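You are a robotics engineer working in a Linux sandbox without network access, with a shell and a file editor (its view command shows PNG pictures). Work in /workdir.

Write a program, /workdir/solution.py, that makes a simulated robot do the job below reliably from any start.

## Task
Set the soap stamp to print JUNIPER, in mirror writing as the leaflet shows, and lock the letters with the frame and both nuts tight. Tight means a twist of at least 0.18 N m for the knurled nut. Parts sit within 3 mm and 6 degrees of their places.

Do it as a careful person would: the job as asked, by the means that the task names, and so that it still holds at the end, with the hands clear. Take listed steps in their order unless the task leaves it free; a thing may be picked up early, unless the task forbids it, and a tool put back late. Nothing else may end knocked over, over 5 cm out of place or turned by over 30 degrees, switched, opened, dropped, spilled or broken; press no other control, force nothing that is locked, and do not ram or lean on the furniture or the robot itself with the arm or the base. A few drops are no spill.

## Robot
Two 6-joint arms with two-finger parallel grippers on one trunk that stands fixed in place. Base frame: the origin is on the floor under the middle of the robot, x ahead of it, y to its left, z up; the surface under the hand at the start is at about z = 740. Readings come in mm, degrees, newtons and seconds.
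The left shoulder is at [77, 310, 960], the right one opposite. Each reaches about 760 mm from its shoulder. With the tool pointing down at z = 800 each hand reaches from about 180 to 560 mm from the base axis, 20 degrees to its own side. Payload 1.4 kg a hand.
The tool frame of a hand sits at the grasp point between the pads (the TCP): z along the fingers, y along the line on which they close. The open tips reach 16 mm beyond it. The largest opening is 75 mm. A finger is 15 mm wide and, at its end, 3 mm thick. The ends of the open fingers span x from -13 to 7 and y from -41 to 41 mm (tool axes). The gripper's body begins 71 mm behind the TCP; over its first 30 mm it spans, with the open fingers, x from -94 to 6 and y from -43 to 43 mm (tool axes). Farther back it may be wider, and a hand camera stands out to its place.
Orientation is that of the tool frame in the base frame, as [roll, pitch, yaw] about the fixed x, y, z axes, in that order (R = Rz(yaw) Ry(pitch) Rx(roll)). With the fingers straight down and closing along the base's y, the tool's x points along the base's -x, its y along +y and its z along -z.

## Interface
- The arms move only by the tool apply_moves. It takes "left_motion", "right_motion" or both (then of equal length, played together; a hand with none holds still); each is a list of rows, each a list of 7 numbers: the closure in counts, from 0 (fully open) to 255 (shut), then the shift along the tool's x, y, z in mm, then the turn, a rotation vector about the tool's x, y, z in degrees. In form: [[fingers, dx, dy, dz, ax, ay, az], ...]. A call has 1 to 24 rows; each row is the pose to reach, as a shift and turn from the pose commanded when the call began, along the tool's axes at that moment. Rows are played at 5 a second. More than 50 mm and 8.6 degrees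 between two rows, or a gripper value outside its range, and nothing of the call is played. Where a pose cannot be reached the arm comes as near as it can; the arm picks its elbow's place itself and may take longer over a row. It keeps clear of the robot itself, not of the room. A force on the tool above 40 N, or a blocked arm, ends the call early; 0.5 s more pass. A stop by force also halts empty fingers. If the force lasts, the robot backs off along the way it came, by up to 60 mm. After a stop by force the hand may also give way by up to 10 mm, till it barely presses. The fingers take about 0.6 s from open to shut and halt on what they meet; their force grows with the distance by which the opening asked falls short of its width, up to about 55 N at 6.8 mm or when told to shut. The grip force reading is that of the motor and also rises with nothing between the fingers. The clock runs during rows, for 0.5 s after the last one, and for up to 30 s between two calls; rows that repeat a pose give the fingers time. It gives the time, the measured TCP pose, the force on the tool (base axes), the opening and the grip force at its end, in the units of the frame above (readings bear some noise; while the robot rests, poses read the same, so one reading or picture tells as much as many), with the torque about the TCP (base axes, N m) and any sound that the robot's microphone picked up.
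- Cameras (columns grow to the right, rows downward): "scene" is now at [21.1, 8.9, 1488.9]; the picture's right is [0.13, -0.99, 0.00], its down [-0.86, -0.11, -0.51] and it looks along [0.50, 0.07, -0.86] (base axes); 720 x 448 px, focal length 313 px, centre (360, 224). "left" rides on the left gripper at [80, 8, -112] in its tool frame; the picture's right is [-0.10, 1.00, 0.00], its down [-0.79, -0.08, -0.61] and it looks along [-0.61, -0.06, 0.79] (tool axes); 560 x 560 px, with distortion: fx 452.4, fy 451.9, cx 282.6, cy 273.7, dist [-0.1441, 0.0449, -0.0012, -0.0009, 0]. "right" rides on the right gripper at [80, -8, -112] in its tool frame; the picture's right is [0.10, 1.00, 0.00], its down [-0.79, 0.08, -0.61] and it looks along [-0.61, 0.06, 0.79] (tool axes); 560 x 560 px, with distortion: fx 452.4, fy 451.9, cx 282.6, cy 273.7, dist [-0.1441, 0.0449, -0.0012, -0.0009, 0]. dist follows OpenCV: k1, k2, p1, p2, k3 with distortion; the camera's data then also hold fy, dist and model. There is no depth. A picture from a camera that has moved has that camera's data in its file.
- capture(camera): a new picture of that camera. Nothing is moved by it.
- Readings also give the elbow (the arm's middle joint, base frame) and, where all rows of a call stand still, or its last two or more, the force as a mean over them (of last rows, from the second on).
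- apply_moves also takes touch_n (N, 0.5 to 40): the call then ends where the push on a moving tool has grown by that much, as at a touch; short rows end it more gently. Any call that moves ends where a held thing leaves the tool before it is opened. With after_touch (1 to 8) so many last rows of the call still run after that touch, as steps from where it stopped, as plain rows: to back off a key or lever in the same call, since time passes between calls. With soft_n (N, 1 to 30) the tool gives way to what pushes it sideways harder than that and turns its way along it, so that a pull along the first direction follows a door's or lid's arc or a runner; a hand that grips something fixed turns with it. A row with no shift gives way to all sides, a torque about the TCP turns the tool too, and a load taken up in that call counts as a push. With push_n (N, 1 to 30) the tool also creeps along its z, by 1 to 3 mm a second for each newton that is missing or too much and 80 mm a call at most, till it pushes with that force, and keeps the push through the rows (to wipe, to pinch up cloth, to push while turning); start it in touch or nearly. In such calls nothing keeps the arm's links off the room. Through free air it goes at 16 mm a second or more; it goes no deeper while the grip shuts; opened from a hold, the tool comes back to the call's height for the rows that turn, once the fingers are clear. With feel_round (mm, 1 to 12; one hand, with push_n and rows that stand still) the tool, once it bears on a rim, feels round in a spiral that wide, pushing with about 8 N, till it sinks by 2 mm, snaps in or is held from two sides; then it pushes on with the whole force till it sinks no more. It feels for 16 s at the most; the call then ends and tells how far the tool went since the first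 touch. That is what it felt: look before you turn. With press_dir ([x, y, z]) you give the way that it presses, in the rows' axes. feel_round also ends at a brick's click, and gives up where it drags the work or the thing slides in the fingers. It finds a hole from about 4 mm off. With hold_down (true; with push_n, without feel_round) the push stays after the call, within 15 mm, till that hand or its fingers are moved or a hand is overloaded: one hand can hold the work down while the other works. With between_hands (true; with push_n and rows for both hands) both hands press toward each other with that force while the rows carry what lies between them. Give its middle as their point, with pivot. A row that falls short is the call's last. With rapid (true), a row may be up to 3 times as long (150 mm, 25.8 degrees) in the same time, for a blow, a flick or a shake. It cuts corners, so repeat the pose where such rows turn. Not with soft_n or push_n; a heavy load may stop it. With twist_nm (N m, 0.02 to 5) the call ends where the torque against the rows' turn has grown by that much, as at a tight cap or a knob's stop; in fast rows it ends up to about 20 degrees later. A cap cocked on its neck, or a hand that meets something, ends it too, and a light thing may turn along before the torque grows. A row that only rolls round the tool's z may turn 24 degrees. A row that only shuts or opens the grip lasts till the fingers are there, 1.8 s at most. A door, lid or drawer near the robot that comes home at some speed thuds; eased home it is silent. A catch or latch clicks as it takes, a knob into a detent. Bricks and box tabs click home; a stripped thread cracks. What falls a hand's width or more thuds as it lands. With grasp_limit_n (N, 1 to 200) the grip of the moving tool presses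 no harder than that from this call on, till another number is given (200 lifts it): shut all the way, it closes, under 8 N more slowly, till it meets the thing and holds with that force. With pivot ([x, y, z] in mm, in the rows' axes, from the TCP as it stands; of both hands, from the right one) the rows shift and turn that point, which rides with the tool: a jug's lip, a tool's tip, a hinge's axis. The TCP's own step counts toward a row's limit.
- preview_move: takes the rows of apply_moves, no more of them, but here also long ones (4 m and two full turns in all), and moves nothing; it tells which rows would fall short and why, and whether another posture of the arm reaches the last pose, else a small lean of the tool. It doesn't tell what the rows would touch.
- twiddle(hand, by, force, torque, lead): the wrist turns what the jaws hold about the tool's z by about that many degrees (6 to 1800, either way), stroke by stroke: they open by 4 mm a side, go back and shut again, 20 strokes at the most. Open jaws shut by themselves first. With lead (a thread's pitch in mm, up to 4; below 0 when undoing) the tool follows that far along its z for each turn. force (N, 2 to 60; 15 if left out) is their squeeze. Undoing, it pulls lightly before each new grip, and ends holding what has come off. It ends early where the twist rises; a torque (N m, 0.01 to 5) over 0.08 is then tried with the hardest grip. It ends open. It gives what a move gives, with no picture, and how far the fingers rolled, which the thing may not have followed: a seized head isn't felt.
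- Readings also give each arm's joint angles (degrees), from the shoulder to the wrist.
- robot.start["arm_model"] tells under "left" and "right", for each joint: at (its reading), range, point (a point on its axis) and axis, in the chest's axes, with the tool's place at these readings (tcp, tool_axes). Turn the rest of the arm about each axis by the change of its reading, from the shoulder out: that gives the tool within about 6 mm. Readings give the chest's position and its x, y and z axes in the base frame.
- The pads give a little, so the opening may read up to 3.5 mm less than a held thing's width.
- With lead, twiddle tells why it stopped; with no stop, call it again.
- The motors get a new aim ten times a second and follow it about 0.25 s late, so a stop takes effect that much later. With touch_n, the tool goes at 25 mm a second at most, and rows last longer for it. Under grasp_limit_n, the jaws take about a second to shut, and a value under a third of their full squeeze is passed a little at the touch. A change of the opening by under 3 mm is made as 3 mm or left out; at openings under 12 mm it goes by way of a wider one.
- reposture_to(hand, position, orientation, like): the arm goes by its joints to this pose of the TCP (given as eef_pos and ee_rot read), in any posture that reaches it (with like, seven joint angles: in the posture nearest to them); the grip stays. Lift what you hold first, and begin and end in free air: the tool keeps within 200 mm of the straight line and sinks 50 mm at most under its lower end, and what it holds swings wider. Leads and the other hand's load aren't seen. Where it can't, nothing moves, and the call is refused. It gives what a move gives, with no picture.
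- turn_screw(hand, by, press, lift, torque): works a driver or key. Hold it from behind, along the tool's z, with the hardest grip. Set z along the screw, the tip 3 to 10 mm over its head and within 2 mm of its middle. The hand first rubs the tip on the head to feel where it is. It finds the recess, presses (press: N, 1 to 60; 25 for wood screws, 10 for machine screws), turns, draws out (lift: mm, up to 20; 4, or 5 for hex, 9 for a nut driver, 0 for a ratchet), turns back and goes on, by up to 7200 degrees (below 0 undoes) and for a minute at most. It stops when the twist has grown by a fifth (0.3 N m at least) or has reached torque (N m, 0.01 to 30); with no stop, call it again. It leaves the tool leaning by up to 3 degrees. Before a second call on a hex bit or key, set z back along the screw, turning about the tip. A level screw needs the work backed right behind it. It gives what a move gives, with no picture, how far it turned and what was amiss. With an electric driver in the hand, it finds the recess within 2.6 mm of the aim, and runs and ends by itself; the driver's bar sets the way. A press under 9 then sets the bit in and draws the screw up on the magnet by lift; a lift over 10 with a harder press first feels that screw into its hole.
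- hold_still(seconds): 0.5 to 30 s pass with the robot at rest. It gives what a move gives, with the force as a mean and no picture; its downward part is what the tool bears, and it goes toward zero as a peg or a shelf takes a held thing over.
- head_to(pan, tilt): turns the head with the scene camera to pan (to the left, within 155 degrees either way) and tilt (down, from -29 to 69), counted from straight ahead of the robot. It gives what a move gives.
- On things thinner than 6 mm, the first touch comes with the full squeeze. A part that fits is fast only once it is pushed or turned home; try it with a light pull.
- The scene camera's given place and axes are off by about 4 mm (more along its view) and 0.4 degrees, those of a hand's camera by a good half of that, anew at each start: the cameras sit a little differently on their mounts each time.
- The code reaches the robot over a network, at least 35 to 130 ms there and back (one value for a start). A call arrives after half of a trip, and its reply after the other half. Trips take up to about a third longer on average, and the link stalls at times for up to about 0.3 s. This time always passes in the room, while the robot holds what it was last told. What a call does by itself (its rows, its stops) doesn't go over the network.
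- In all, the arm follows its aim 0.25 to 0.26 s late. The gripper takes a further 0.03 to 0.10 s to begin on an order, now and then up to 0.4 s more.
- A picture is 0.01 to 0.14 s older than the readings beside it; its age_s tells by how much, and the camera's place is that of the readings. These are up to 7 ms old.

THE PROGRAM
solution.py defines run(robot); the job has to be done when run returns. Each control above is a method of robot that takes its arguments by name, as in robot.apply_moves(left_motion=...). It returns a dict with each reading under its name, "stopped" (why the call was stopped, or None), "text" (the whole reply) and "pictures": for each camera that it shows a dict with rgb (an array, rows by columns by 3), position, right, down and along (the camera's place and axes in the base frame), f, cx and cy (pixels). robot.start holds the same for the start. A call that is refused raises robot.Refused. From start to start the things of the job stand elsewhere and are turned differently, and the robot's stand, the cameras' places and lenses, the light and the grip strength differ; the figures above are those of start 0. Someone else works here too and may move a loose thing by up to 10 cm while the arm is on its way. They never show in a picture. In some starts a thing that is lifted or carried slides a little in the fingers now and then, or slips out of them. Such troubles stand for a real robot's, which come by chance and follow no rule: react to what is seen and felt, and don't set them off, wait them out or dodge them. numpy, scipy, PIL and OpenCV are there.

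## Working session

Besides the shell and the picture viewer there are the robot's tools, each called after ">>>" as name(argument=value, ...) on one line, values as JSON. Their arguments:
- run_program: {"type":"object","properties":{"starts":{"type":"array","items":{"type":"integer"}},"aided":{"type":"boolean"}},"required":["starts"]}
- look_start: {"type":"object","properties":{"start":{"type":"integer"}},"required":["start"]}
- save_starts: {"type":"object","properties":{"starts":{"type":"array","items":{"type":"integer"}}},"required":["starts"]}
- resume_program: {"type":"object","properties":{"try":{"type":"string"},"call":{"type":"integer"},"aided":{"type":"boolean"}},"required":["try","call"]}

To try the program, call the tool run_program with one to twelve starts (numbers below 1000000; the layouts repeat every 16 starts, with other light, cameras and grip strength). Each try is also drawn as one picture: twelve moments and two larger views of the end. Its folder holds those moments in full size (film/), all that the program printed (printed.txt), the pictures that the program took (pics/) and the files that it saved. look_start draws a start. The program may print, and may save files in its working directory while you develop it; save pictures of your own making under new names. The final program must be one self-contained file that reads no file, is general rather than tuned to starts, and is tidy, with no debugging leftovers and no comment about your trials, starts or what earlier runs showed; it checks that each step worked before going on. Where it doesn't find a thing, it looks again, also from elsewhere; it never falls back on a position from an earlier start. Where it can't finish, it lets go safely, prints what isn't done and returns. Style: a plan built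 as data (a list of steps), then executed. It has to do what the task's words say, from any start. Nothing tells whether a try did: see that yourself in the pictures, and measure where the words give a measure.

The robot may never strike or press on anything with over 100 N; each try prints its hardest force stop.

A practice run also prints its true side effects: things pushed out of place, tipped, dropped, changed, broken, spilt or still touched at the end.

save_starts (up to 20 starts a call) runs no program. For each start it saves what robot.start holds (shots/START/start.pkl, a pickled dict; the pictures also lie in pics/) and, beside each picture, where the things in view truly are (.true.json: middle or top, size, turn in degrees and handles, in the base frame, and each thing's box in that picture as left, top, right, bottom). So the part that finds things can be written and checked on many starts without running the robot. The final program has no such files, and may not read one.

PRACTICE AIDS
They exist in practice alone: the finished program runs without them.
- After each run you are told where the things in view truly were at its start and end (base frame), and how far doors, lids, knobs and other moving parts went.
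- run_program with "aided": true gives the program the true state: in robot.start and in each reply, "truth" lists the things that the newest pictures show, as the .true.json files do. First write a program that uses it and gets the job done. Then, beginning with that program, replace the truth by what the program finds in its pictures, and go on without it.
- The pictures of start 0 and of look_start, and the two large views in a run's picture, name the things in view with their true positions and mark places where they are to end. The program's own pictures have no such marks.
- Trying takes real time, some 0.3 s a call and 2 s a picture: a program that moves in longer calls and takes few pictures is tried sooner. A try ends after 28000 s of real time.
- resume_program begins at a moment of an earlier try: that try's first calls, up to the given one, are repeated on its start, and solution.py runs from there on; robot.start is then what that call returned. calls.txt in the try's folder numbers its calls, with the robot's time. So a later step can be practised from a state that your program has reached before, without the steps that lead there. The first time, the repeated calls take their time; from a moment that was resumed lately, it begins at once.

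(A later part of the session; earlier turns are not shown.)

```bash
cd /workdir && cat src/80_job.py
```

```text
# ---------------------------------------------------------------------------------------------------- handling

PROBES = turn('z', np.arange(9) * 137.5)[:, :3, 0] * np.c_[[0, 0, 0, .8, .9, 1, 1.2, 1.4, 1.6]]


def above(tool, height):
    """The tool's pose when it is drawn up by that much within the plane of its pads."""
    return shift(*height * unit((0, 0, 1) - tool[:3, 1] * tool[2, 1])) @ tool


class Handler(Lookout):
    """Picks things up, turns them over and sets them down."""

    def hover(self, arm, grasp, width, height=25):
        """Brings the opened fingers over a grasp and looks."""
        self.go(arm, arm.angles(above(grasp, height + 20)))
        arm.set_fingers(width + FINGER_ROOM)
        arm.glide(above(grasp, height), 5)
        return self.look(arm)

    def pick(self, thing, move):
        """Gives the arm with the thing lifted, or None if the thing was not where it had been seen."""
        arm, planned = self.arms[move.side], thing.pose
        height = max(22, TABLE_Z + 42 - act(planned @ move.grasp, PINCH)[2])
        self.world.notice(self.hover(arm, planned @ move.grasp, move.width, height))
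        grasp = thing.pose @ move.grasp
        if (not thing.missed and alike(thing.shape, thing.pose, planned, 12, 12)
                and np.isfinite(self.planner.crowding(thing, grasp[None], move.width, .2)[0])):
            arm.follow(arm.line([arm.tool, above(grasp, height - 5), grasp], 2.5))
            arm.set_fingers(0)
            if move.width - 4 < arm.width < move.width + 1.5:
                arm.load, arm.held, thing.base = thing, clamped(thing.shape, inv(arm.tool) @ thing.pose), BOARD
                arm.glide(shift(z=height + 5) @ arm.tool, 6)
                return arm
            self.release(arm, max(move.width, arm.width))
            self.world.forget(thing)
        self.planner.blame_last_grasp()
        self.examine(thing)
        thing.missed = False
        return None

    def release(self, arm, width, height=25):
        arm.set_fingers(width + FINGER_ROOM)
        arm.load = None
        arm.glide(above(arm.tool, height), 5)

    def look_at_load(self, arm):
        """Finds how the held thing now sits in the fingers; False if it cannot be made out."""
        if arm.width < 6:
            raise Setback('the part has slipped out of the fingers')
        match = sight_in_hand(self.look(arm), arm.load.shape, arm.tool, arm.held)
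        if match.edges > .4:
            arm.held = inv(arm.tool) @ match.pose
            arm.update_load()
        return match.edges > .4

    def bring_to(self, arm, goal):
        self.go(arm, arm.angles(goal @ inv(arm.held)))
        return self.look_at_load(arm)

    def set_down(self, arm, wanted):
        thing, lift = arm.load, shift(z=35)
        if thing.shape is FRAME:
            rests = twins(FRAME, self.world.board @ RAILS)
            rest = rests[self.planner.placing_costs(arm, rests).argmin()]
            self.bring_to(arm, lift @ rest)
        else:
            self.bring_to(arm, lift @ self.planner.resting_pose(arm, wanted))
            self.world.notice(self.view, thing)
            rest = self.planner.resting_pose(arm, wanted)
            if not alike(thing.shape, lift @ rest, thing.pose, 15, 25):
                self.bring_to(arm, lift @ rest)
        arm.follow(arm.line([arm.tool] + [shift(z=z) @ rest @ inv(arm.held) for z in (30, -.7)], 3))
        self.release(arm, arm.width)
        thing.pose, thing.score, thing.missed = squared(thing.shape, rest, (0, 0, 1)), 0, True
        self.world.notice(self.look(arm))

    def put_aside(self, thing):
        arm = self.pick(thing, self.planner.first_move(thing))
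        if arm:
            self.set_down(arm, thing.pose)

    def line_up(self, arm, goals, offset):
        """Brings the held thing near one of the goals; gives its index if the thing can be taken on to there."""
        goals = self.world.holder @ goals
        costs = (np.minimum(20, self.planner.placing_costs(arm, goals))
                 + self.planner.placing_costs(arm, shift(*offset) @ goals) / 2)
        choice, before = costs.argmin(), self.world.holder
        if np.isfinite(costs[choice]) and self.bring_to(arm, shift(*offset) @ goals[choice]):
            expect_holder(self.view)
            if np.isfinite(self.planner.placing_costs(arm, self.world.holder @ inv(before) @ goals[[choice]])[0]):
                return choice
        return None

    def deliver(self, find, goals, offset, insert):
        """Takes the thing that `find` gives, regrasping as needed, to one of the goal poses in the holder's frame.

        The thing is looked at `offset` from the goal. From there `insert`, given the arm and the goal's index, either
        puts it in place or lifts it clear again, and tells which. Gives the arm, which still holds the thing.
        """
        for _ in range(12):
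            thing = find()
            move = self.planner.first_move(thing, self.world.holder @ goals)
            arm = self.pick(thing, move)
            if arm and move.stopover is not None:
                self.set_down(arm, move.stopover)
            elif arm:
                for _ in range(5):
                    choice = self.line_up(arm, goals, offset)
                    if choice is None:
                        break
                    if insert(arm, choice):
                        return arm
                self.planner.blame_last_grasp()
                self.set_down(arm, thing.pose)
        raise Setback('the part does not get to its place')

    @staticmethod
    def dip(arm, goal, top, depth):
        """Lowers the held thing from `top` above a pose toward `depth` below it; True once it has passed that pose.

        Where it lands on a rim, it is lifted and lowered again, aimed off by what it missed, and then round about.
        """
        aside = np.zeros(3)
        for probe in PROBES:
            arm.follow(arm.line([arm.tool] + [shift(*aside + probe + (0, 0, z)) @ goal @ inv(arm.held)
                                              for z in (top, -depth)], 1.5))
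            miss = origin(arm.load.pose - goal)
            if miss[2] < 0:
                return True
            aside = np.clip(aside - .6 * (miss - probe) * (1, 1, 0), -3, 3)
        return False

    def let_go(self):
        """Leaves both hands empty and over the work. What has slipped out is forgotten, and so will be sought."""
        for arm in self.arms.values():
            if arm.closure == 255:
                arm.read(self.robot.hold_still(seconds=1))
                if arm.load and arm.width < 6:
                    self.world.forget(arm.load)
                    arm.load = None
                if arm.load:
                    arm.glide(shift(z=max(0, TABLE_Z + 65 - arm.load.centre[2])) @ arm.tool, 3)
                    self.set_down(arm, arm.load.pose)
                    continue
                arm.set_fingers(arm.width + FINGER_ROOM)
            arm.load = None
            if arm.tool[2, 3] < TABLE_Z + 80:
                arm.glide(shift(z=TABLE_Z + 85 - arm.tool[2, 3]) @ arm.tool, 5)

    def recover(self):
        """After a setback: empties the hands, then looks at the whole table and closely at where it happened."""
        self.planner.blame_last_grasp()
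        spot = min((act(arm.tool, PINCH) for arm in self.arms.values()), key=lambda point: point[2])
        self.let_go()
        self.overview()
        if self.shots and self.world.in_work_area(spot):
            points = grid(spot[0] + np.arange(-40, 41, 20), spot[1] + np.arange(-40, 41, 20), [TABLE_Z + 15])
            for distance in (300, 230):
                self.world.notice(self.look_at(points, np.ones(len(points)), distance))

    def withdraw(self):
        self.let_go()
        for arm in self.arms.values():
            self.park(arm)


def expect_holder(view):
    if all(match.edges < .35 for shape, match in view.landmarks.items() if shape is not BOARD):
        raise Setback('the holder is not where it was')


# --------------------------------------------------------------------------------------------------------- job

LETTER_WIDTH, ENTRY_ROLL = 12.0, 9.0
SPIN_GRIP, TIGHTENING_STEP = 8, 2.5
TIGHT = .4  # the reading of the twist includes the wrist's friction, hence the margin over 0.18 N m


def letter_pose(index, gap=0.0, lean=1, inset=POCKET_HALF[1] - 12, height=0.0, roll=0.0):
    """A letter's pose in the holder's frame: `gap` from the row so far, and leaning toward one long wall of the pocket.

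    The low edge of its foot is `inset` from that wall and `height` over the floor.
    """
    return (shift(POCKET_HALF[0] - (index + .5) * LETTER_WIDTH - gap, lean * (inset - POCKET_HALF[1]),
                  POCKET_FLOOR + height) @ turn('x', lean * roll) @ shift(y=lean * 12))


class Job(Handler):
    """The steps of the job. Each one checks its result, and may be called again after a setback."""

    def __init__(self, robot):
        super().__init__(robot)
        self.row, self.nuts, self.holder_goal = [], {}, None

    def on_holder(self, thing):
        return inv(self.world.holder) @ thing.pose

    def along_holder(self, *vector):
        return self.world.holder[:3, :3] @ vector

    def look_at_holder(self):
        """Looks from across the row and a little aslant, so that heights show."""
        def aslant(cameras):
            toward = unit(act(inv(self.world.holder), cameras) - (0, 0, STUD_TOP))
            return np.exp(-(toward[:, 0] ** 2 + (abs(toward[:, 1]) - .45) ** 2) / .06)

        points = act(self.world.holder, grid(np.linspace(-60, 60, 9), [0], [STUD_TOP]))
        return self.look_at(points, np.ones(len(points)), 215, liking=aslant)

    def bring_holder_near(self):
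        """Draws the holder nearer by its studs, one at a time, if the pocket is out of easy reach."""
        studs = grid([-STUD_X, STUD_X], [0], [32])
        if self.holder_goal is None:
            self.holder_goal = self.planner.nearer_holder()
        for pulls in range(8):
            here = act(self.world.holder, studs)
            ways = (act(self.holder_goal, studs) - here) * (1, 0, 0)
            end = ways[:, 0].argmin()
            if ways[end, 0] > -3:
                if pulls:
                    self.overview()
                return
            side, grasp = self.planner.stud_grasp(here[end])
            arm, grasp = self.arms[side], inv(self.world.holder) @ grasp
            expect_holder(self.hover(arm, self.world.holder @ grasp, 12))
            arm.glide(self.world.holder @ grasp)
            arm.set_fingers(0)
            start = arm.tool
            arm.shove(shift(max(ways[end, 0], ways[end, 0] - ways[1 - end, 0] - 18)) @ start, np.arange(3, 13, 1.5))
            with self.world.riding_along():
                here[end] += origin(arm.tool - start) * (1, 1, 0)
                self.calibration.set_landmark(HOLDER, shift(*here.mean(0)) @ swing((1, 0, 0), here[1] - here[0]))
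            arm.press()
            self.release(arm, 12)
            self.world.notice(self.look_at_holder())
        raise Setback('the holder does not come nearer')

    def set_letters(self, count):
        """Makes the first so many letters of the word stand in the pocket, with nothing else on the holder."""
        for _ in range(3 * len(WORD)):
            strays = [thing for thing in self.world.things if thing.base is BOARD
                      and (abs(act(self.on_holder(thing), thing.shape.middle)[:2]) < (85, 28)).all()]
            if strays:
                self.put_aside(min(strays, key=lambda thing: origin(self.on_holder(thing)) @ (1, 0, -5)))
                self.world.notice(self.look_at_holder())
            elif len(self.row) < count:
                self.add_letter(len(self.row))
            else:
                return
        raise Setback('the letters do not stay in the pocket')

    def gap_before(self, index, letter):
        return (letter_pose(index) - self.on_holder(letter))[0, 3]

    def add_letter(self, index):
        char = WORD[index]
        ways = list(itertools.product((1, -1), turn('z', [0, 180] if char in REVERSIBLE else [0])))
        goals = np.array([letter_pose(index, .3, lean, .5, 0, ENTRY_ROLL / 2) @ facing for lean, facing in ways])
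        slack = self.gap_before(index - 1, self.row[-1]) if self.row else 0
        arm = self.deliver(lambda: self.identified(char), shift(-slack) @ goals, (-26, 0, 36),
                           lambda arm, choice: self.slip_in(arm, index, slack, *ways[choice]))
        letter = arm.load
        self.release(arm, arm.width)
        letter.base, letter.pose = HOLDER, self.world.holder @ letter_pose(index, self.gap_before(index, letter))
        self.row.append(letter)
        self.look(arm)
        self.proofread(max(0, index - 1))

    def slip_in(self, arm, index, slack, lean, facing):
        """Dips one edge of the foot into the pocket, stands the letter up along that wall and closes up the row.

        `slack` is the sum of the gaps in the row so far. The last letter has to close them before it goes in.
        """
        def at(gap, inset, height, roll):
            return self.world.holder @ letter_pose(index, gap, lean, inset, height, roll) @ facing @ inv(arm.held)

        def seated():
            return act(self.on_holder(letter), grid([0], [-12, 12], [0]))[:, 2].max() < POCKET_FLOOR + 3.5

        def close_up(*stance):
            for force in (1, 2, 3.5, 5):
                before = self.gap_before(index, letter)
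                arm.glide(at(-1, *stance), 1.5, self.along_holder(force, 0, 0))
                arm.press(rows=2)
                after = self.gap_before(index, letter)
                if after < .8 or after < 2 and before - after < .3:
                    break

        letter, last = arm.load, index == len(WORD) - 1
        mark, clear = glyph_offset(self.view, letter.pose, WORD[index])
        roll = 1 if strain(arm.angles(at(0, .3, 0, 1))) < 2.5 else ENTRY_ROLL / 2
        arm.follow(arm.line([arm.tool] + [at(slack + 5, 3, z, ENTRY_ROLL) for z in (30, 9)], 3))
        self.look(arm)
        if last and slack > .7:
            close_up(3, 8, ENTRY_ROLL)
        gap = 1.2 if last else slack + 4.5
        if self.dip(arm, at(gap, 3, 3, ENTRY_ROLL) @ arm.held, 5, 4.5):
            arm.press(self.along_holder(0, -2 * lean, -1.5))
            arm.glide(at(gap, .3, 0, roll), 2, self.along_holder(0, -lean, -2.5))
            arm.press(rows=2)
        if seated():
            if not last:
                close_up(.6, .3, roll)
            arm.press((0, 0, -1.5), rows=2)
            slid = norm(glyph_offset(self.look(arm), letter.pose, WORD[index])[0] - mark)
            if seated() and not (clear and slid > 1.3):
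                return True
        arm.glide(shift(*self.along_holder(-3, 0, 30)) @ arm.tool, 3)
        return False

    def proofread(self, first=0):
        """Reads the row in the latest view, or in further ones. From a letter that is amiss on, it counts as loose."""
        def reads(index):
            (x, y), clear = glyph_offset(self.view, self.world.holder @ letter_pose(index, 3), WORD[index])
            if clear and x < 5 and abs(y) < 1.8:
                self.row[index].pose = self.world.holder @ letter_pose(index, max(0, 3 - x))
                return True
            return False

        unread = range(first, len(self.row))
        for looks_left in (3, 2, 1, 0):
            unread = [index for index in unread if not reads(index)]
            if not unread:
                return
            if looks_left:
                self.look_at_holder()
        expect_holder(self.view)
        for letter in self.row[unread[0]:]:
            letter.base, letter.score = BOARD, 0
        del self.row[unread[0]:]
        raise Setback(f'letter {WORD[unread[0]]} is not in its place')

    def put_on_frame(self):
        seats = twins(FRAME, shift(.4, 0, FRAME_SEAT))

        def lower(arm, choice):
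            arm.carry(self.world.holder @ shift(z=28) @ seats[choice])
            self.look_at_load(arm)
            seat = self.world.holder @ seats[choice]
            if self.dip(arm, shift(z=18) @ seat, 8, 4) and self.dip(arm, shift(z=11) @ seat, 7, 4):
                arm.carry(shift(z=-2) @ seat, 1.5)
                self.look_at_load(arm)
                if alike(FRAME, arm.load.pose, self.world.holder @ seats[choice], 3.5, 4):
                    return True
            arm.carry(shift(z=32) @ seat, 2)
            return False

        self.set_letters(len(WORD))
        self.look_at_holder()
        self.proofread()
        arm = self.deliver(lambda: self.search(lambda: self.world.all(FRAME), 'the frame')[0], shift(z=2) @ seats,
                           (0, 0, 42), lower)
        frame = arm.load
        self.release(arm, arm.width, 35)
        view = self.look(arm)
        seat = self.world.holder @ seats[0]
        match = sight_frame(view, view.free, seat)
        if not (convincing(FRAME, match) and alike(FRAME, match.pose, seat, 3, 3)):
            raise Setback('the frame does not lie on the holder')
        frame.base, frame.pose = HOLDER, seat
        self.look(arm)

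    def start_nut(self, end):
        """Puts a nut over the stud at one end, down to where the thread begins."""
        goals = twins(NUT, shift(end * STUD_X, 0, THREAD_START))

        def lower(arm, choice):
            arm.carry(self.world.holder @ shift(z=22) @ goals[choice])
            self.look_at_load(arm)
            if self.dip(arm, self.world.holder @ shift(z=3.5) @ goals[choice], 7.5, 5.5):
                arm.press((0, 0, -4))
                self.look_at_load(arm)
                if alike(NUT, self.on_holder(arm.load), goals[choice], 4, 12):
                    arm.press()
                    return True
            arm.glide(shift(z=18) @ arm.tool)
            return False

        arm = self.deliver(lambda: self.search(lambda: self.world.loose(NUT), 'a nut')[0], goals, (0, 0, 32), lower)
        nut = arm.load
        self.release(arm, arm.width)
        nut.base, nut.pose = HOLDER, self.world.holder @ goals[0]
        self.look(arm)
        if not abs(self.nut_offset(nut)) < 3:
            self.world.forget(nut)
            raise Setback('the nut is not on its stud')
        self.nuts[end] = nut

    def nut_offset(self, nut):
        """How much higher on its stud a nut is seen than it is thought to be; if that is much, by several views."""
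        offsets = []
        while True:
            match = max((refine(self.view, self.view.free, NUT, shift(z=z) @ nut.pose, [.3, .3, 1.5, .5, .5, 1])
                         for z in np.arange(-2, 7, 2)), key=lambda m: m.score)
            offsets.append((match.pose - nut.pose)[2, 3] if convincing(NUT, match) else np.inf)
            if abs(offsets[-1]) < 1.5 or len(offsets) == 3:
                return min(offsets, key=abs)
            self.look_at_holder()

    def over_nut(self, nut):
        """Brings open fingers round a nut. Gives the arm, its angles by how far the nut is turned, and how far it can be."""
        side, grasps = self.planner.stroke(nut)
        arm = self.arms[side]

        def turned(degrees):
            return arm.angles(shift(*origin(nut.pose)) @ turn('z', -degrees) @ grasps[0])

        expect_holder(self.hover(arm, shift(*origin(nut.pose)) @ grasps[0], 2 * NUT_RADIUS))
        arm.glide(shift(*origin(nut.pose)) @ grasps[0])
        return arm, turned, (len(grasps) - 1) * Grasps.STEP

    @staticmethod
    def grip_nut(arm, grip):
        arm.set_fingers(0, grip)
        if abs(arm.width - 2 * NUT_RADIUS) > 4:
            raise Setback('the fingers missed the nut')

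    def run_down(self, end):
        """Spins a nut till it all but touches the frame, which would tip if one nut were home long before the other."""
        nut = self.nuts[end]
        arm, turned, span = self.over_nut(nut)
        while (left := (self.on_holder(nut)[2, 3] - FRAME_TOP - .08) / THREAD_PITCH * 360) > 5:
            arc = np.linspace(0, min(left, span), 2 + int(min(left, span) / 8))
            self.grip_nut(arm, SPIN_GRIP)
            nut.pose = shift(z=-arc[-1] / 360 * THREAD_PITCH) @ nut.pose
            arm.follow([turned(angle) for angle in arc[1:]], (0, 0, -1.5))
            arm.press(rows=1)
            arm.set_fingers(2 * NUT_RADIUS + FINGER_ROOM)
            if left > span + 5:
                arm.follow([turned(angle) for angle in arc[-2::-1]])
        self.release(arm, 2 * NUT_RADIUS)
        self.expect_unturned(arm, 1)
        self.expect_down(nut)

    def expect_down(self, nut):
        offset = self.nut_offset(nut)
        if offset > 1.5:
            nut.pose = shift(z=offset - 1 if np.isfinite(offset) else 0) @ nut.pose
            raise Setback('the nut is not down on the frame')

    def tighten(self, end, twist_nm):
        """Turns a nut on, a little at a time, till it resists with that twist twice running."""
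        arm, turned, span = self.over_nut(self.nuts[end])
        self.expect_unturned(arm, 1)
        for _ in range(int(540 / span)):
            self.grip_nut(arm, FULL_GRIP)
            twist_before, strained = 0, 0
            for angle in np.arange(TIGHTENING_STEP, span, TIGHTENING_STEP):
                arm.follow([turned(angle)], (0, 0, -1.5))
                if min(twist_before, arm.moment[2]) >= twist_nm or arm.moment[2] > 2 * TIGHT:
                    arm.press()
                    self.release(arm, 2 * NUT_RADIUS)
                    self.expect_unturned(arm, 2)
                    return
                twist_before, strained = arm.moment[2], strained + (arm.moment[2] > TIGHT / 2)
                if strained == 7:
                    self.expect_unturned(arm, 6)
                    strained = 0
            arm.press()
            arm.set_fingers(2 * NUT_RADIUS + FINGER_ROOM)
            arm.follow([turned(angle) for angle in np.arange(span, -1, -Grasps.STEP)])
        raise Setback('the nut does not get tight')

    def expect_unturned(self, arm, degrees):
        """Looks at the holder, which may have turned along by about so many degrees."""
        self.calibration.loosen(HOLDER, degrees, degrees)
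        expect_holder(self.look(arm))
        if not alike(HOLDER, self.world.holder, self.holder_goal, 120, 15):
            raise Setback('the holder turns along with the nut')

    def inspect(self):
        """A last look at the word, the frame and the nuts."""
        self.look_at_holder()
        for nut in self.nuts.values():
            self.expect_down(nut)
        self.proofread()


# -------------------------------------------------------------------------------------------------------- plan

ATTEMPTS = 6
PLAN = [('look over the table', Job.survey),
        ('have the holder within reach', Job.bring_holder_near),
        *[(f'set letter {char}', Job.set_letters, count) for count, char in enumerate(WORD, 1)],
        ('put the frame over the letters', Job.put_on_frame),
        ('start the first nut', Job.start_nut, -1),
        ('run the first nut down', Job.run_down, -1),
        ('start the second nut', Job.start_nut, 1),
        ('run the second nut down', Job.run_down, 1),
        ('make the second nut snug', Job.tighten, 1, TIGHT / 2),
        ('tighten the first nut', Job.tighten, -1, TIGHT),
        ('tighten the second nut', Job.tighten, 1, TIGHT),
        ('try the first nut once more', Job.tighten, -1, TIGHT),
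        ('inspect the stamp', Job.inspect)]


def carry_out(job, title, action, *arguments):
    """Does one step of the plan, with a fresh look after each setback; tells whether it is done."""
    for attempt in range(ATTEMPTS):
        try:
            if attempt:
                job.recover()
            action(job, *arguments)
        except (Setback, job.robot.Refused) as setback:
            print(f'{title}: {setback}')
        else:
            job.planner.fines.clear()
            return True
    return False


def run(robot):
    job = Job(robot)
    undone = list(itertools.dropwhile(lambda step: carry_out(job, *step), PLAN))
    if not carry_out(job, 'take the hands away', Job.withdraw):
        undone.append(('take the hands away',))
    print('Not done: ' + '; '.join(step[0] for step in undone) if undone else f'The stamp is set to {WORD} and locked.')
```

```bash
cd /workdir && cat src/60_motion.py src/70_planning.py
```

```text
# ------------------------------------------------------------------------------------------------------ motion

class Setback(Exception):
    """A step went wrong in a way that a fresh look and another attempt may mend."""


USUAL_LAG = np.array([.25, .88, .38, .45, .45, .42])
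BACKLASH = np.array([.15, .05, .02, .07, .055, .03])
DROOP = np.array([0, .18, .03, 0, 0, 0])
STIFFNESS = np.radians([80, 80, 80, 10, 10, 10])
PARKED = np.array([-35., 5, 100, 70, 90, -20])
FULL_WIDTH, FULL_GRIP = 75.0, 200
WEIGHT = {LETTER: .4, NUT: .4, FRAME: .8}


class Arm:
    """One soft arm. Friction and weight keep each joint off its aim, so every aim is set ahead by what they take.

    `q` holds the links' angles, `load` the held thing and `held` its pose in the tool's frame.
    """

    def __init__(self, robot, side, calibration):
        self.robot, self.side, self.calibration = robot, side, calibration
        self.motors, self.slack, self.closure = PARKED, np.zeros(6), 0.0
        self.load = self.held = self.aim = None
        self.read(robot.start)

    @property
    def q(self):
        return self.motors - self.slack * BACKLASH

    @property
    def tool(self):
        return self.calibration.arm_pose(self.side, self.q)

    def angles(self, T):
        """The angles for the pose T or, if that is too far, for one a little nearer to the shoulder."""
        inward = unit((shoulder(self.side) - origin(T)) * (1, 1, 0))
        for way in range(0, 40, 2):
            q = self.calibration.angles(self.side, shift(*way * inward) @ T)
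            if q[2] > JOINT_LOW[2] + 2:
                return q
        raise Setback('the way is out of reach')

    def read(self, reply):
        rotation = Rotation.from_euler('xyz', reply[f'{self.side}_ee_rot'], degrees=True).as_matrix()
        motors = joint_angles(self.side, pose(rotation, reply[f'{self.side}_eef_pos']))
        if np.isnan(motors).any():
            motors = np.delete(reply[f'{self.side}_joint angles'], 2)
        self.calibration.travelled(self.side, motors - self.motors)
        self.slack = np.clip(self.slack + (motors - self.motors) / BACKLASH, -1, 1)
        self.motors, self.width, self.moment = motors, reply[f'{self.side}_width'], reply[f'{self.side}_moment']
        self.update_load()

    def update_load(self):
        if self.load:
            self.load.pose = self.tool @ self.held

    def reposture(self, q):
        """Goes to these angles by the joints; after that the aim is known exactly."""
        T = tool_pose(self.side, q)
        orientation = Rotation.from_matrix(T[:3, :3]).as_euler('xyz', degrees=True)
        self.read(self.robot.reposture_to(hand=self.side, position=origin(T).tolist(), orientation=orientation.tolist(),
                                          like=np.insert(q, 2, 0).tolist()))
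        self.aim = q

    def send(self, moves, **options):
        """One call with these shifts and turns; gives why it ended early, which leaves the aim unknown."""
        rows = [[self.closure] + list(map(float, move)) for move in moves]
        reply = self.robot.apply_moves(**{f'{self.side}_motion': rows}, **options)
        self.read(reply)
        stop = reply['stopped'] or next((key for key in reply if 'out of reach' in key), None)
        if stop:
            self.aim = None
        return stop

    def play(self, aims):
        """Plays joint aims, one a row, with more rows between those that lie too far apart."""
        if self.aim is None:
            self.reposture(self.motors)
        path = [self.aim]
        for aim in aims:
            step = untwist(inv(tool_pose(self.side, path[-1])) @ tool_pose(self.side, aim))
            count = 1 + int(max(norm(step[:3]) / 42, norm(step[3:]) / 8.3, abs(aim - path[-1]).max() / 11))
            path += list(np.linspace(path[-1], aim, count + 1)[1:])
        for first in range(1, len(path), 24):
            part, back = path[first:first + 24], inv(tool_pose(self.side, self.aim))
            stop = self.send([untwist(back @ tool_pose(self.side, aim)) for aim in part])
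            if stop:
                raise Setback(f'the {self.side} arm stopped: {stop}')
            self.aim = part[-1]

    def effort(self, force):
        """How far the aims must lie beyond the joints to bear the load and exert this force (N)."""
        force = np.add(force, (0, 0, WEIGHT[self.load.shape] if self.load else 0))
        pinch = act(tool_pose(self.side, self.q), PINCH)
        return np.degrees(force / 1000 @ jacobian(self.side, self.q, pinch)) / STIFFNESS - DROOP

    def follow(self, path, force=(0, 0, 0)):
        """Moves through joint angles, one set a row, pressing with `force` on the way."""
        steps, leads = np.diff([self.q] + list(path), axis=0), [self.slack]
        for step in steps:
            leads.append(np.clip(leads[-1] + step / .05, -1, 1))
        self.play(path + np.array(leads[1:]) * (USUAL_LAG + BACKLASH) + self.effort(force))
        self.slack = np.where(abs(steps).sum(0) > abs(steps.sum(0)) + .2, leads[-1], self.slack)
        self.update_load()

    def press(self, force=(0, 0, 0), rows=3):
        """Bears on what the tool touches; with no arguments it relaxes."""
        aim = self.motors + self.effort(force)
        self.play(np.linspace(self.motors if self.aim is None else self.aim, aim, rows + 1)[1:])

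    def line(self, poses, step):
        """Joint angles along straight lines from pose to pose, `step` mm apart."""
        path = []
        for start, end in itertools.pairwise(poses):
            change = untwist(inv(start) @ end)
            count = 1 + int(max(norm(change[:3]), norm(change[3:])) / step)
            path += [self.angles(start @ twist(change * k / count)) for k in range(1, count + 1)]
        return path

    def glide(self, goal, step=2.5, force=(0, 0, 0)):
        self.follow(self.line([self.tool, goal], step), force)

    def carry(self, goal, step=2.5, force=(0, 0, 0)):
        """Takes the held thing straight to a pose."""
        self.glide(goal @ inv(self.held), step, force)

    def shove(self, goal, forces):
        """Glides to a pose against friction, with each of these forces in turn till it gets there."""
        way = unit(origin(goal - self.tool) * (1, 1, 0))
        for force in forces:
            self.glide(goal, 1.5, force * way)
            if origin(goal - self.tool) @ way < 1:
                break

    def set_fingers(self, width, grip=FULL_GRIP):
        closure = float(np.clip(255 * (1 - width / FULL_WIDTH), 0, 255))
        if closure != self.closure:
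            self.closure = closure
            self.send([np.zeros(6)], grasp_limit_n=grip)
# ---------------------------------------------------------------------------------------------------- planning

def strain(q):
    """What a posture costs: nothing in mid range, more near the joints' limits and infinity beyond them."""
    margin = np.minimum(q - JOINT_LOW, JOINT_HIGH - q)
    cost = 4 * (np.maximum(0, 1 - margin / (12, 12, 30, 12, 12, 12)) ** 2).sum(-1)
    return np.where((margin > 3).all(-1), cost, np.inf)


def blindness(tools):
    """What it costs that the hand camera sees the work from low down."""
    return 6 * np.maximum(0, .75 - tools[..., 2, :3] @ unit(origin(CAMERA_MOUNT['left']) * (1, 0, 1) - PINCH)) ** 2


class Grasps:
    """The ways to hold a part: each pinch point and closing direction (rows) at each tilt of the tool (columns).

    A part that is set down askew by up to `slack` degrees about the closing direction falls into place.
    """

    STEP = 7.5

    def __init__(self, shape, families):
        rows = [(point, facing @ turn('z', flip), width, slack) for points, facing, width, slack in families
                for point in points for flip in (0, 180)]
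        tilts = turn('y', np.arange(0, 360, self.STEP)) @ DOWN @ shift(*-PINCH)
        self.tools = np.array([shift(*point) @ facing @ tilts for point, facing, _, _ in rows])
        self.widths, self.slack = np.array([row[2:] for row in rows]).T
        pad = grid(np.arange(-28.5, 6, 1.5), [0], np.arange(-9, 16, 1.5))
        pad = pad[pad[:, 0] > np.interp(pad[:, 2], [FINGER[1][0], FINGER[0][0]], [FINGER[1][1], FINGER[0][1]])]
        self.costs = np.zeros(self.tools.shape[:2])
        for row, (tools, width) in enumerate(zip(self.tools, self.widths)):
            area = (shape.distance(act(tools, pad + (0, width / 2 - .5, 0))) < 0).sum(1) * 1.5 ** 2
            fouls = shape.distance(act(tools, pad + (0, width / 2 + 2.7, 0))).min(1) < 2.6
            self.costs[row] = np.where(fouls | (area < 24), np.inf, (50 / (area + 1)) ** 2)


GRASPS = {LETTER: Grasps(LETTER, [(grid([-7.5, -5.5, -3.5, 0, 3.5, 5.5, 7.5], [0], [14.5, 17]), np.eye(4), 18, 15),
                                  (grid([-7.5, -3.5, 3.5, 7.5], [0], [20]), np.eye(4), 18, 15),
                                  (grid([0], [-5, 0, 5], [9, 16]), turn('z', 90), 12, 23)]),
          NUT: Grasps(NUT, [(grid([0], [0], [9.5, 12, 15, 18]), np.eye(4), 2 * NUT_RADIUS, 15),
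                            (grid([0], [0], [NUT_HEIGHT / 2]), turn('x', 90), NUT_HEIGHT, 15)]),
          FRAME: Grasps(FRAME, [(grid([-20, 0, 20], [0], [6, 8]), np.eye(4), 36, 0)])}
FINGER_ROOM, MOVE_COST = 12, 4


@dataclass
class Move:
    """One pick: the tool's pose in the part's frame, and the part's next pose unless it goes straight to its place."""
    side: str
    grasp: np.ndarray
    width: float
    stopover: np.ndarray = None


def twins(shape, T):
    """The poses that serve as well as T."""
    return T @ turn('z', np.arange(0, 360, {LETTER: 360, FRAME: 180, NUT: 15}[shape]))


class Planner:
    """Chooses grasps, places to regrasp, points of view and ways through the air.

    A grasp that has failed is fined, along with those like it, so that it is not tried for ever.
    """

    def __init__(self, world):
        self.world, self.calibration = world, world.calibration
        self.fines, self.chosen = {}, None

    def blame_last_grasp(self):
        if self.chosen:
            (shape, arm, row, column), self.chosen = self.chosen, None
            axes = GRASPS[shape].tools[..., :3, :3]
            fines = self.fines.setdefault(shape, np.zeros((2,) + axes.shape[:2]))
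            fines[arm] += .7 * np.exp(-6 * ((axes - axes[row, column]) ** 2).sum((2, 3)))

    def free_spots(self, thing):
        """The roomiest spot on each third of the board."""
        spots = []
        for third in np.split(np.linspace(-165, 165, 33), 3):
            places = act(self.world.board, grid(third, np.linspace(-36, 36, 7), [BOARD_TOP]))
            gaps = [other.shape.distance(act(inv(other.pose), places + (0, 0, 8))) for other in self.world.things
                    if other is not thing]
            gaps.append(FRAME.distance(act(shift(0, -31, -BOARD_TOP) @ inv(self.world.board), places)) + 5)
            spots.append(places[np.argmax(np.minimum(np.min(gaps, 0), 55) - .03 * norm(places - places.mean(0), axis=1))])
        return np.array(spots)

    def stopovers(self, thing):
        """Groups of like poses in which the part can be set down to take it anew."""
        shape, headings = thing.shape, turn('z', np.arange(0, 360, 30))
        lying = headings @ turn('y', 90)
        if shape is LETTER:
            ways = np.r_[headings, lying, lying @ turn('z', 180), pairs(headings, turn('x', [-101, 101]))]
            groups = ways[tilt_of(ways) < (95 if 30 < tilt_of(thing.pose) < 95 else tilt_of(thing.pose) + 10), None]
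        else:
            groups = [headings] + [T @ turn('z', [0, 180]) for T in lying]
        return [np.array([shift(*spot - (*act(T, shape.middle)[:2], act(T, shape.corners())[:, 2].min())) @ T
                          for T in group]) for spot in self.free_spots(thing) for group in groups]

    def posture_costs(self, shape, poses):
        """The cost of each grasp (last two axes) with each arm at each pose of the part, obstacles aside."""
        grasps = GRASPS[shape]
        steepness = -np.einsum('nk,rck->nrc', poses[:, 2, :3], grasps.tools[..., :3, 2])
        n, row, column = np.nonzero((steepness > .62) & np.isfinite(grasps.costs))
        tools = poses[n] @ grasps.tools[row, column]
        costs = np.full((len(poses), 2) + grasps.costs.shape, np.inf, np.float32)
        for k, side in enumerate(SIDES):
            costs[n, k, row, column] = (strain(self.calibration.rough_angles(side, tools)) + grasps.costs[row, column]
                                        + 1 - steepness[n, row, column] + 4 * tools[:, 2, 1] ** 2 + blindness(tools))
        costs += self.fines.get(shape, 0)
        return costs

    def crowding(self, thing, tools, width, least=1.2):
        """What it costs that the hand comes near other things at these poses."""
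        gaps = self.world.clearance(act(tools, hand_points(width, width + FINGER_ROOM)), thing)
        return np.where(gaps > least, 7 / np.maximum(gaps, 1) ** 2, np.inf)

    def grasp_costs(self, thing, poses):
        grasps, costs = GRASPS[thing.shape], self.posture_costs(thing.shape, poses)
        for width in set(grasps.widths):
            n, row, column = np.nonzero(np.isfinite(costs).any(1) & (grasps.widths == width)[:, None])
            costs[n, :, row, column] += self.crowding(thing, poses[n] @ grasps.tools[row, column], width)[:, None]
        return costs

    def first_move(self, thing, goals=None):
        """The first move of the cheapest chain of picks that brings the part to one of the goal poses, if it has any."""
        grasps, starts = GRASPS[thing.shape], twins(thing.shape, thing.pose)
        first = self.grasp_costs(thing, starts)
        last = np.zeros(first.shape[1:]) if goals is None else self.grasp_costs(thing, goals).min(0)
        if thing.shape is LETTER and goals is not None:
            last += 4 * blindness(goals[0] @ grasps.tools)
            last[:, grasps.widths < 18] = np.inf

        def move(onward):
            n, arm, row, column = np.unravel_index(np.argmin(first + onward), first.shape)
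            grasp, self.chosen = inv(thing.pose) @ starts[n] @ grasps.tools[row, column], (thing.shape, arm, row, column)
            return Move(list(SIDES)[arm], grasp, grasps.widths[row]), (arm, row, column)

        direct = (first + last).min()
        if np.isinf(first.min() + last.min()) or (thing.shape is FRAME and np.isinf(direct)):
            raise Setback('no grasp is within reach')
        if thing.shape is FRAME or direct <= first.min() + last.min() + MOVE_COST:
            return move(last)[0]

        groups = self.stopovers(thing)
        poses, bounds = np.concatenate(groups), np.cumsum([0] + [len(group) for group in groups])
        costs = self.posture_costs(thing.shape, poses)
        checked = np.zeros((len(poses), len(grasps.widths)), bool)
        slips = range(-3, 4)
        fines = [np.where(abs(k) * Grasps.STEP <= grasps.slack, (k * Grasps.STEP / grasps.slack) ** 2, np.inf)[:, None]
                 for k in slips]
        while True:
            held = np.minimum.reduceat(costs, bounds[:-1])
            onward, totals = [last], []
            for _ in range(3):
                totals.append(held + (held + onward[-1]).min((1, 2, 3), keepdims=True) + MOVE_COST)
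                best = totals[-1].min(0)
                onward.append(np.min([last] + [np.roll(best, -k, -1) + fine for k, fine in zip(slips, fines)], 0))
            if np.isinf((first + onward[-1]).min()):
                raise Setback('no chain of grasps leads to its place')
            result, (arm, row, column) = move(onward[-1])
            used = []
            while onward.pop()[arm, row, column] < last[arm, row, column]:
                columns = (column + np.array(slips)) % grasps.costs.shape[1]
                options = totals.pop()[:, arm, row, columns] + [fine[row, 0] for fine in fines]
                group, slip = np.unravel_index(options.argmin(), options.shape)
                members = costs[bounds[group]:bounds[group + 1]]
                n = bounds[group] + members[:, arm, row, columns[slip]].argmin()
                if not used:
                    result.stopover = poses[n]
                used.append((n, row))
                n, arm, row, column = np.unravel_index((members + onward[-1]).argmin(), members.shape)
                used.append((bounds[group] + n, row))
            if all(checked[use] for use in used):
                return result
            for n, row in used:
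                if not checked[n, row]:
                    columns = np.isfinite(costs[n, :, row]).any(0)
                    fine = self.crowding(thing, poses[n] @ grasps.tools[row, columns], grasps.widths[row])
                    costs[n, :, row][:, columns] += fine
                    checked[n, row] = True

    def placing_costs(self, arm, poses):
        """What it costs to bring the held thing to each of these poses, as it now sits in the fingers."""
        tools = poses @ inv(arm.held)
        costs = strain(self.calibration.rough_angles(arm.side, tools))
        usable = np.isfinite(costs)
        costs[usable] += self.crowding(arm.load, tools[usable], round(arm.width), .2)
        return costs

    def resting_pose(self, arm, wanted):
        """The pose most like the wanted one in which the held thing can be let go."""
        shape = arm.load.shape
        rests = np.concatenate(self.stopovers(arm.load))
        tilts = np.arange(-20, 21, 5)
        poses = pairs(rests, inv(arm.held) @ about(act(arm.held, shape.middle), turn('y', tilts)) @ arm.held)
        poses = shift(z=TABLE_Z + BOARD_TOP - act(poses, shape.corners())[..., 2].min(1)) @ poses
        costs = (np.tile((tilts / 12) ** 2, len(rests)) + 10 * norm((poses - wanted)[:, :3, :3], axis=(1, 2))
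                 + norm(origin(poses - wanted), axis=1) / 50)
        for some in np.array_split(np.argsort(costs), 12):
            totals = costs[some] + self.placing_costs(arm, poses[some])
            if np.isfinite(totals.min()):
                return poses[some[totals.argmin()]]
        raise Setback('there is no place to set it down')

    def nearer_holder(self):
        """The holder's pose, as little as can be toward the robot, in which the whole row is within easy reach."""
        world, grasps, options = self.world, GRASPS[LETTER], []
        beside_row = ((act(grasps.tools, (6, 0, 16))[..., 0] < 4) & (grasps.tools[..., 0, 0] > .5)
                      & (grasps.widths == 18)[:, None])
        for way, yaw in grid(np.linspace(0, 45, 6), [0, -3, 3]):
            T = shift(-way) @ world.holder @ turn('z', yaw)
            rim = act(T, HOLDER.edges[:, :3])
            if not options or all(thing.shape.distance(act(inv(thing.pose), rim)).min() > 5 for thing in world.things):
                costs = self.posture_costs(LETTER, T @ shift([-37, 37], 0, POCKET_FLOOR))[..., beside_row]
                options.append((min(20, costs.min((1, 2)).max()) + way / 50 + bool(options), T))
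        return min(options, key=lambda option: option[0])[1]

    def costs_around(self, point, width, thing=None):
        """Tool poses that pinch something round at this point, by tilt and clockwise heading, and their cost by arm."""
        tools = (shift(*point) @ turn('z', np.arange(360, -360, -Grasps.STEP))
                 @ turn('y', np.arange(-6, 7) * Grasps.STEP)[:, None] @ DOWN @ shift(*-PINCH))
        costs = self.crowding(thing, tools, width, 2) + 1 + tools[..., 2, 2]
        return tools, {side: costs + strain(self.calibration.rough_angles(side, tools)) for side in SIDES}

    def stud_grasp(self, point):
        """An arm and the tool's pose to take a stud at this point."""
        tools, costs = self.costs_around(point, 12)
        side = min(SIDES, key=lambda side: costs[side].min())
        if np.isinf(costs[side].min()):
            raise Setback('the holder is out of reach')
        return side, tools.reshape(-1, 4, 4)[costs[side].argmin()]

    def stroke(self, nut):
        """An arm, and the tool's poses relative to the nut's foot, for a long and easy clockwise turn of a nut."""
        seat = np.r_[origin(nut.pose)[:2], TABLE_Z + FRAME_TOP]
        tools, costs = self.costs_around(seat + (0, 0, 16.5), 2 * NUT_RADIUS, nut)
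        options = []
        for side, count in itertools.product(SIDES, (7, 13, 19, 25)):
            gains = sliding_window_view(4 - costs[side] - (180 - tilt_of(tools)) / 30, count, 1).sum(2)
            tilt, first = np.unravel_index(gains.argmax(), gains.shape)
            options.append((gains.max(), side, shift(*-seat) @ tools[tilt, first:first + count]))
        gain, side, grasps = max(options, key=lambda option: option[0])
        if np.isinf(gain):
            raise Setback('the nut is out of reach')
        return side, grasps

    def way(self, arm, goal):
        """Joint angles of a low but clear way to the goal angles, if need be by way of a posture high up."""
        with contextlib.suppress(Setback):
            return self.direct_way(arm, arm.q, goal)
        high = np.r_[(arm.q[0] + goal[0]) / 2, PARKED[1:5], (arm.q[5] + goal[5]) / 2]
        return self.direct_way(arm, arm.q, high) + self.direct_way(arm, high, goal)

    def direct_way(self, arm, start, goal):
        points, load = hand_points(round(arm.width)), arm.load
        if load:
            points = np.vstack([points, act(arm.held, load.shape.edges[:, :3])])
        ends = [self.calibration.arm_pose(arm.side, q) for q in (start, goal)]
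        for level in TABLE_Z + np.array([65, 80, 100, 130, 170, 220]):
            raised = [shift(z=max(0, level - T[2, 3])) @ T for T in ends]
            a, b = (arm.angles(T) for T in raised)
            count = 3 + int(max(norm(origin(raised[0] - raised[1])) / 10, abs(a - b).max() / 2.3))
            swung = np.array([tool_pose(arm.side, q) for q in np.linspace(a, b, count)])
            detour = np.linspace(origin(swung[0]), origin(swung[-1]), count) - origin(swung)
            for straightened in [(1, 1, 1), (0, 0, 1), (0, 0, 0)]:
                path = joint_angles(arm.side, pose(place=detour * straightened) @ swung)
                if ((path > np.minimum(JOINT_LOW, start) - 1) & (path < np.maximum(JOINT_HIGH, start) + 1)).all():
                    tools = np.array([self.calibration.arm_pose(arm.side, q) for q in path])
                    gaps = self.world.clearance(act(tools, points), load)
                    if gaps.min() > (9 if level < TABLE_Z + 100 else min(9, gaps[0] - 1, gaps[-1] - 1)):
                        return (arm.line([ends[0], raised[0]], 12) + list(path[::-3][::-1])
                                + arm.line([raised[1], ends[1]], 10))
        raise Setback('there is no clear way')

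    def viewpoints(self, side, targets, distance):
        """Reachable tool poses from which the hand camera sees one of the targets above its fingers."""
        attitudes = pairs(pairs(turn('z', np.arange(0, 360, 22.5)), turn('x', [-20, 0, 20])),
                          turn('y', [-25, -10, 5, 20, 35]) @ DOWN)
        spot = origin(CAMERA_MOUNT[side]) + distance * unit(np.array([-.38, 0, 1]))
        tools = pairs(pose(place=targets), attitudes) @ shift(*-spot)
        q = self.calibration.rough_angles(side, tools)
        keep = strain(q) < 1.5
        keep[keep] = self.world.clearance(act(tools[keep], hand_points(FULL_WIDTH)[::5]), enough=22) > 20
        return tools[keep], q[keep]
```

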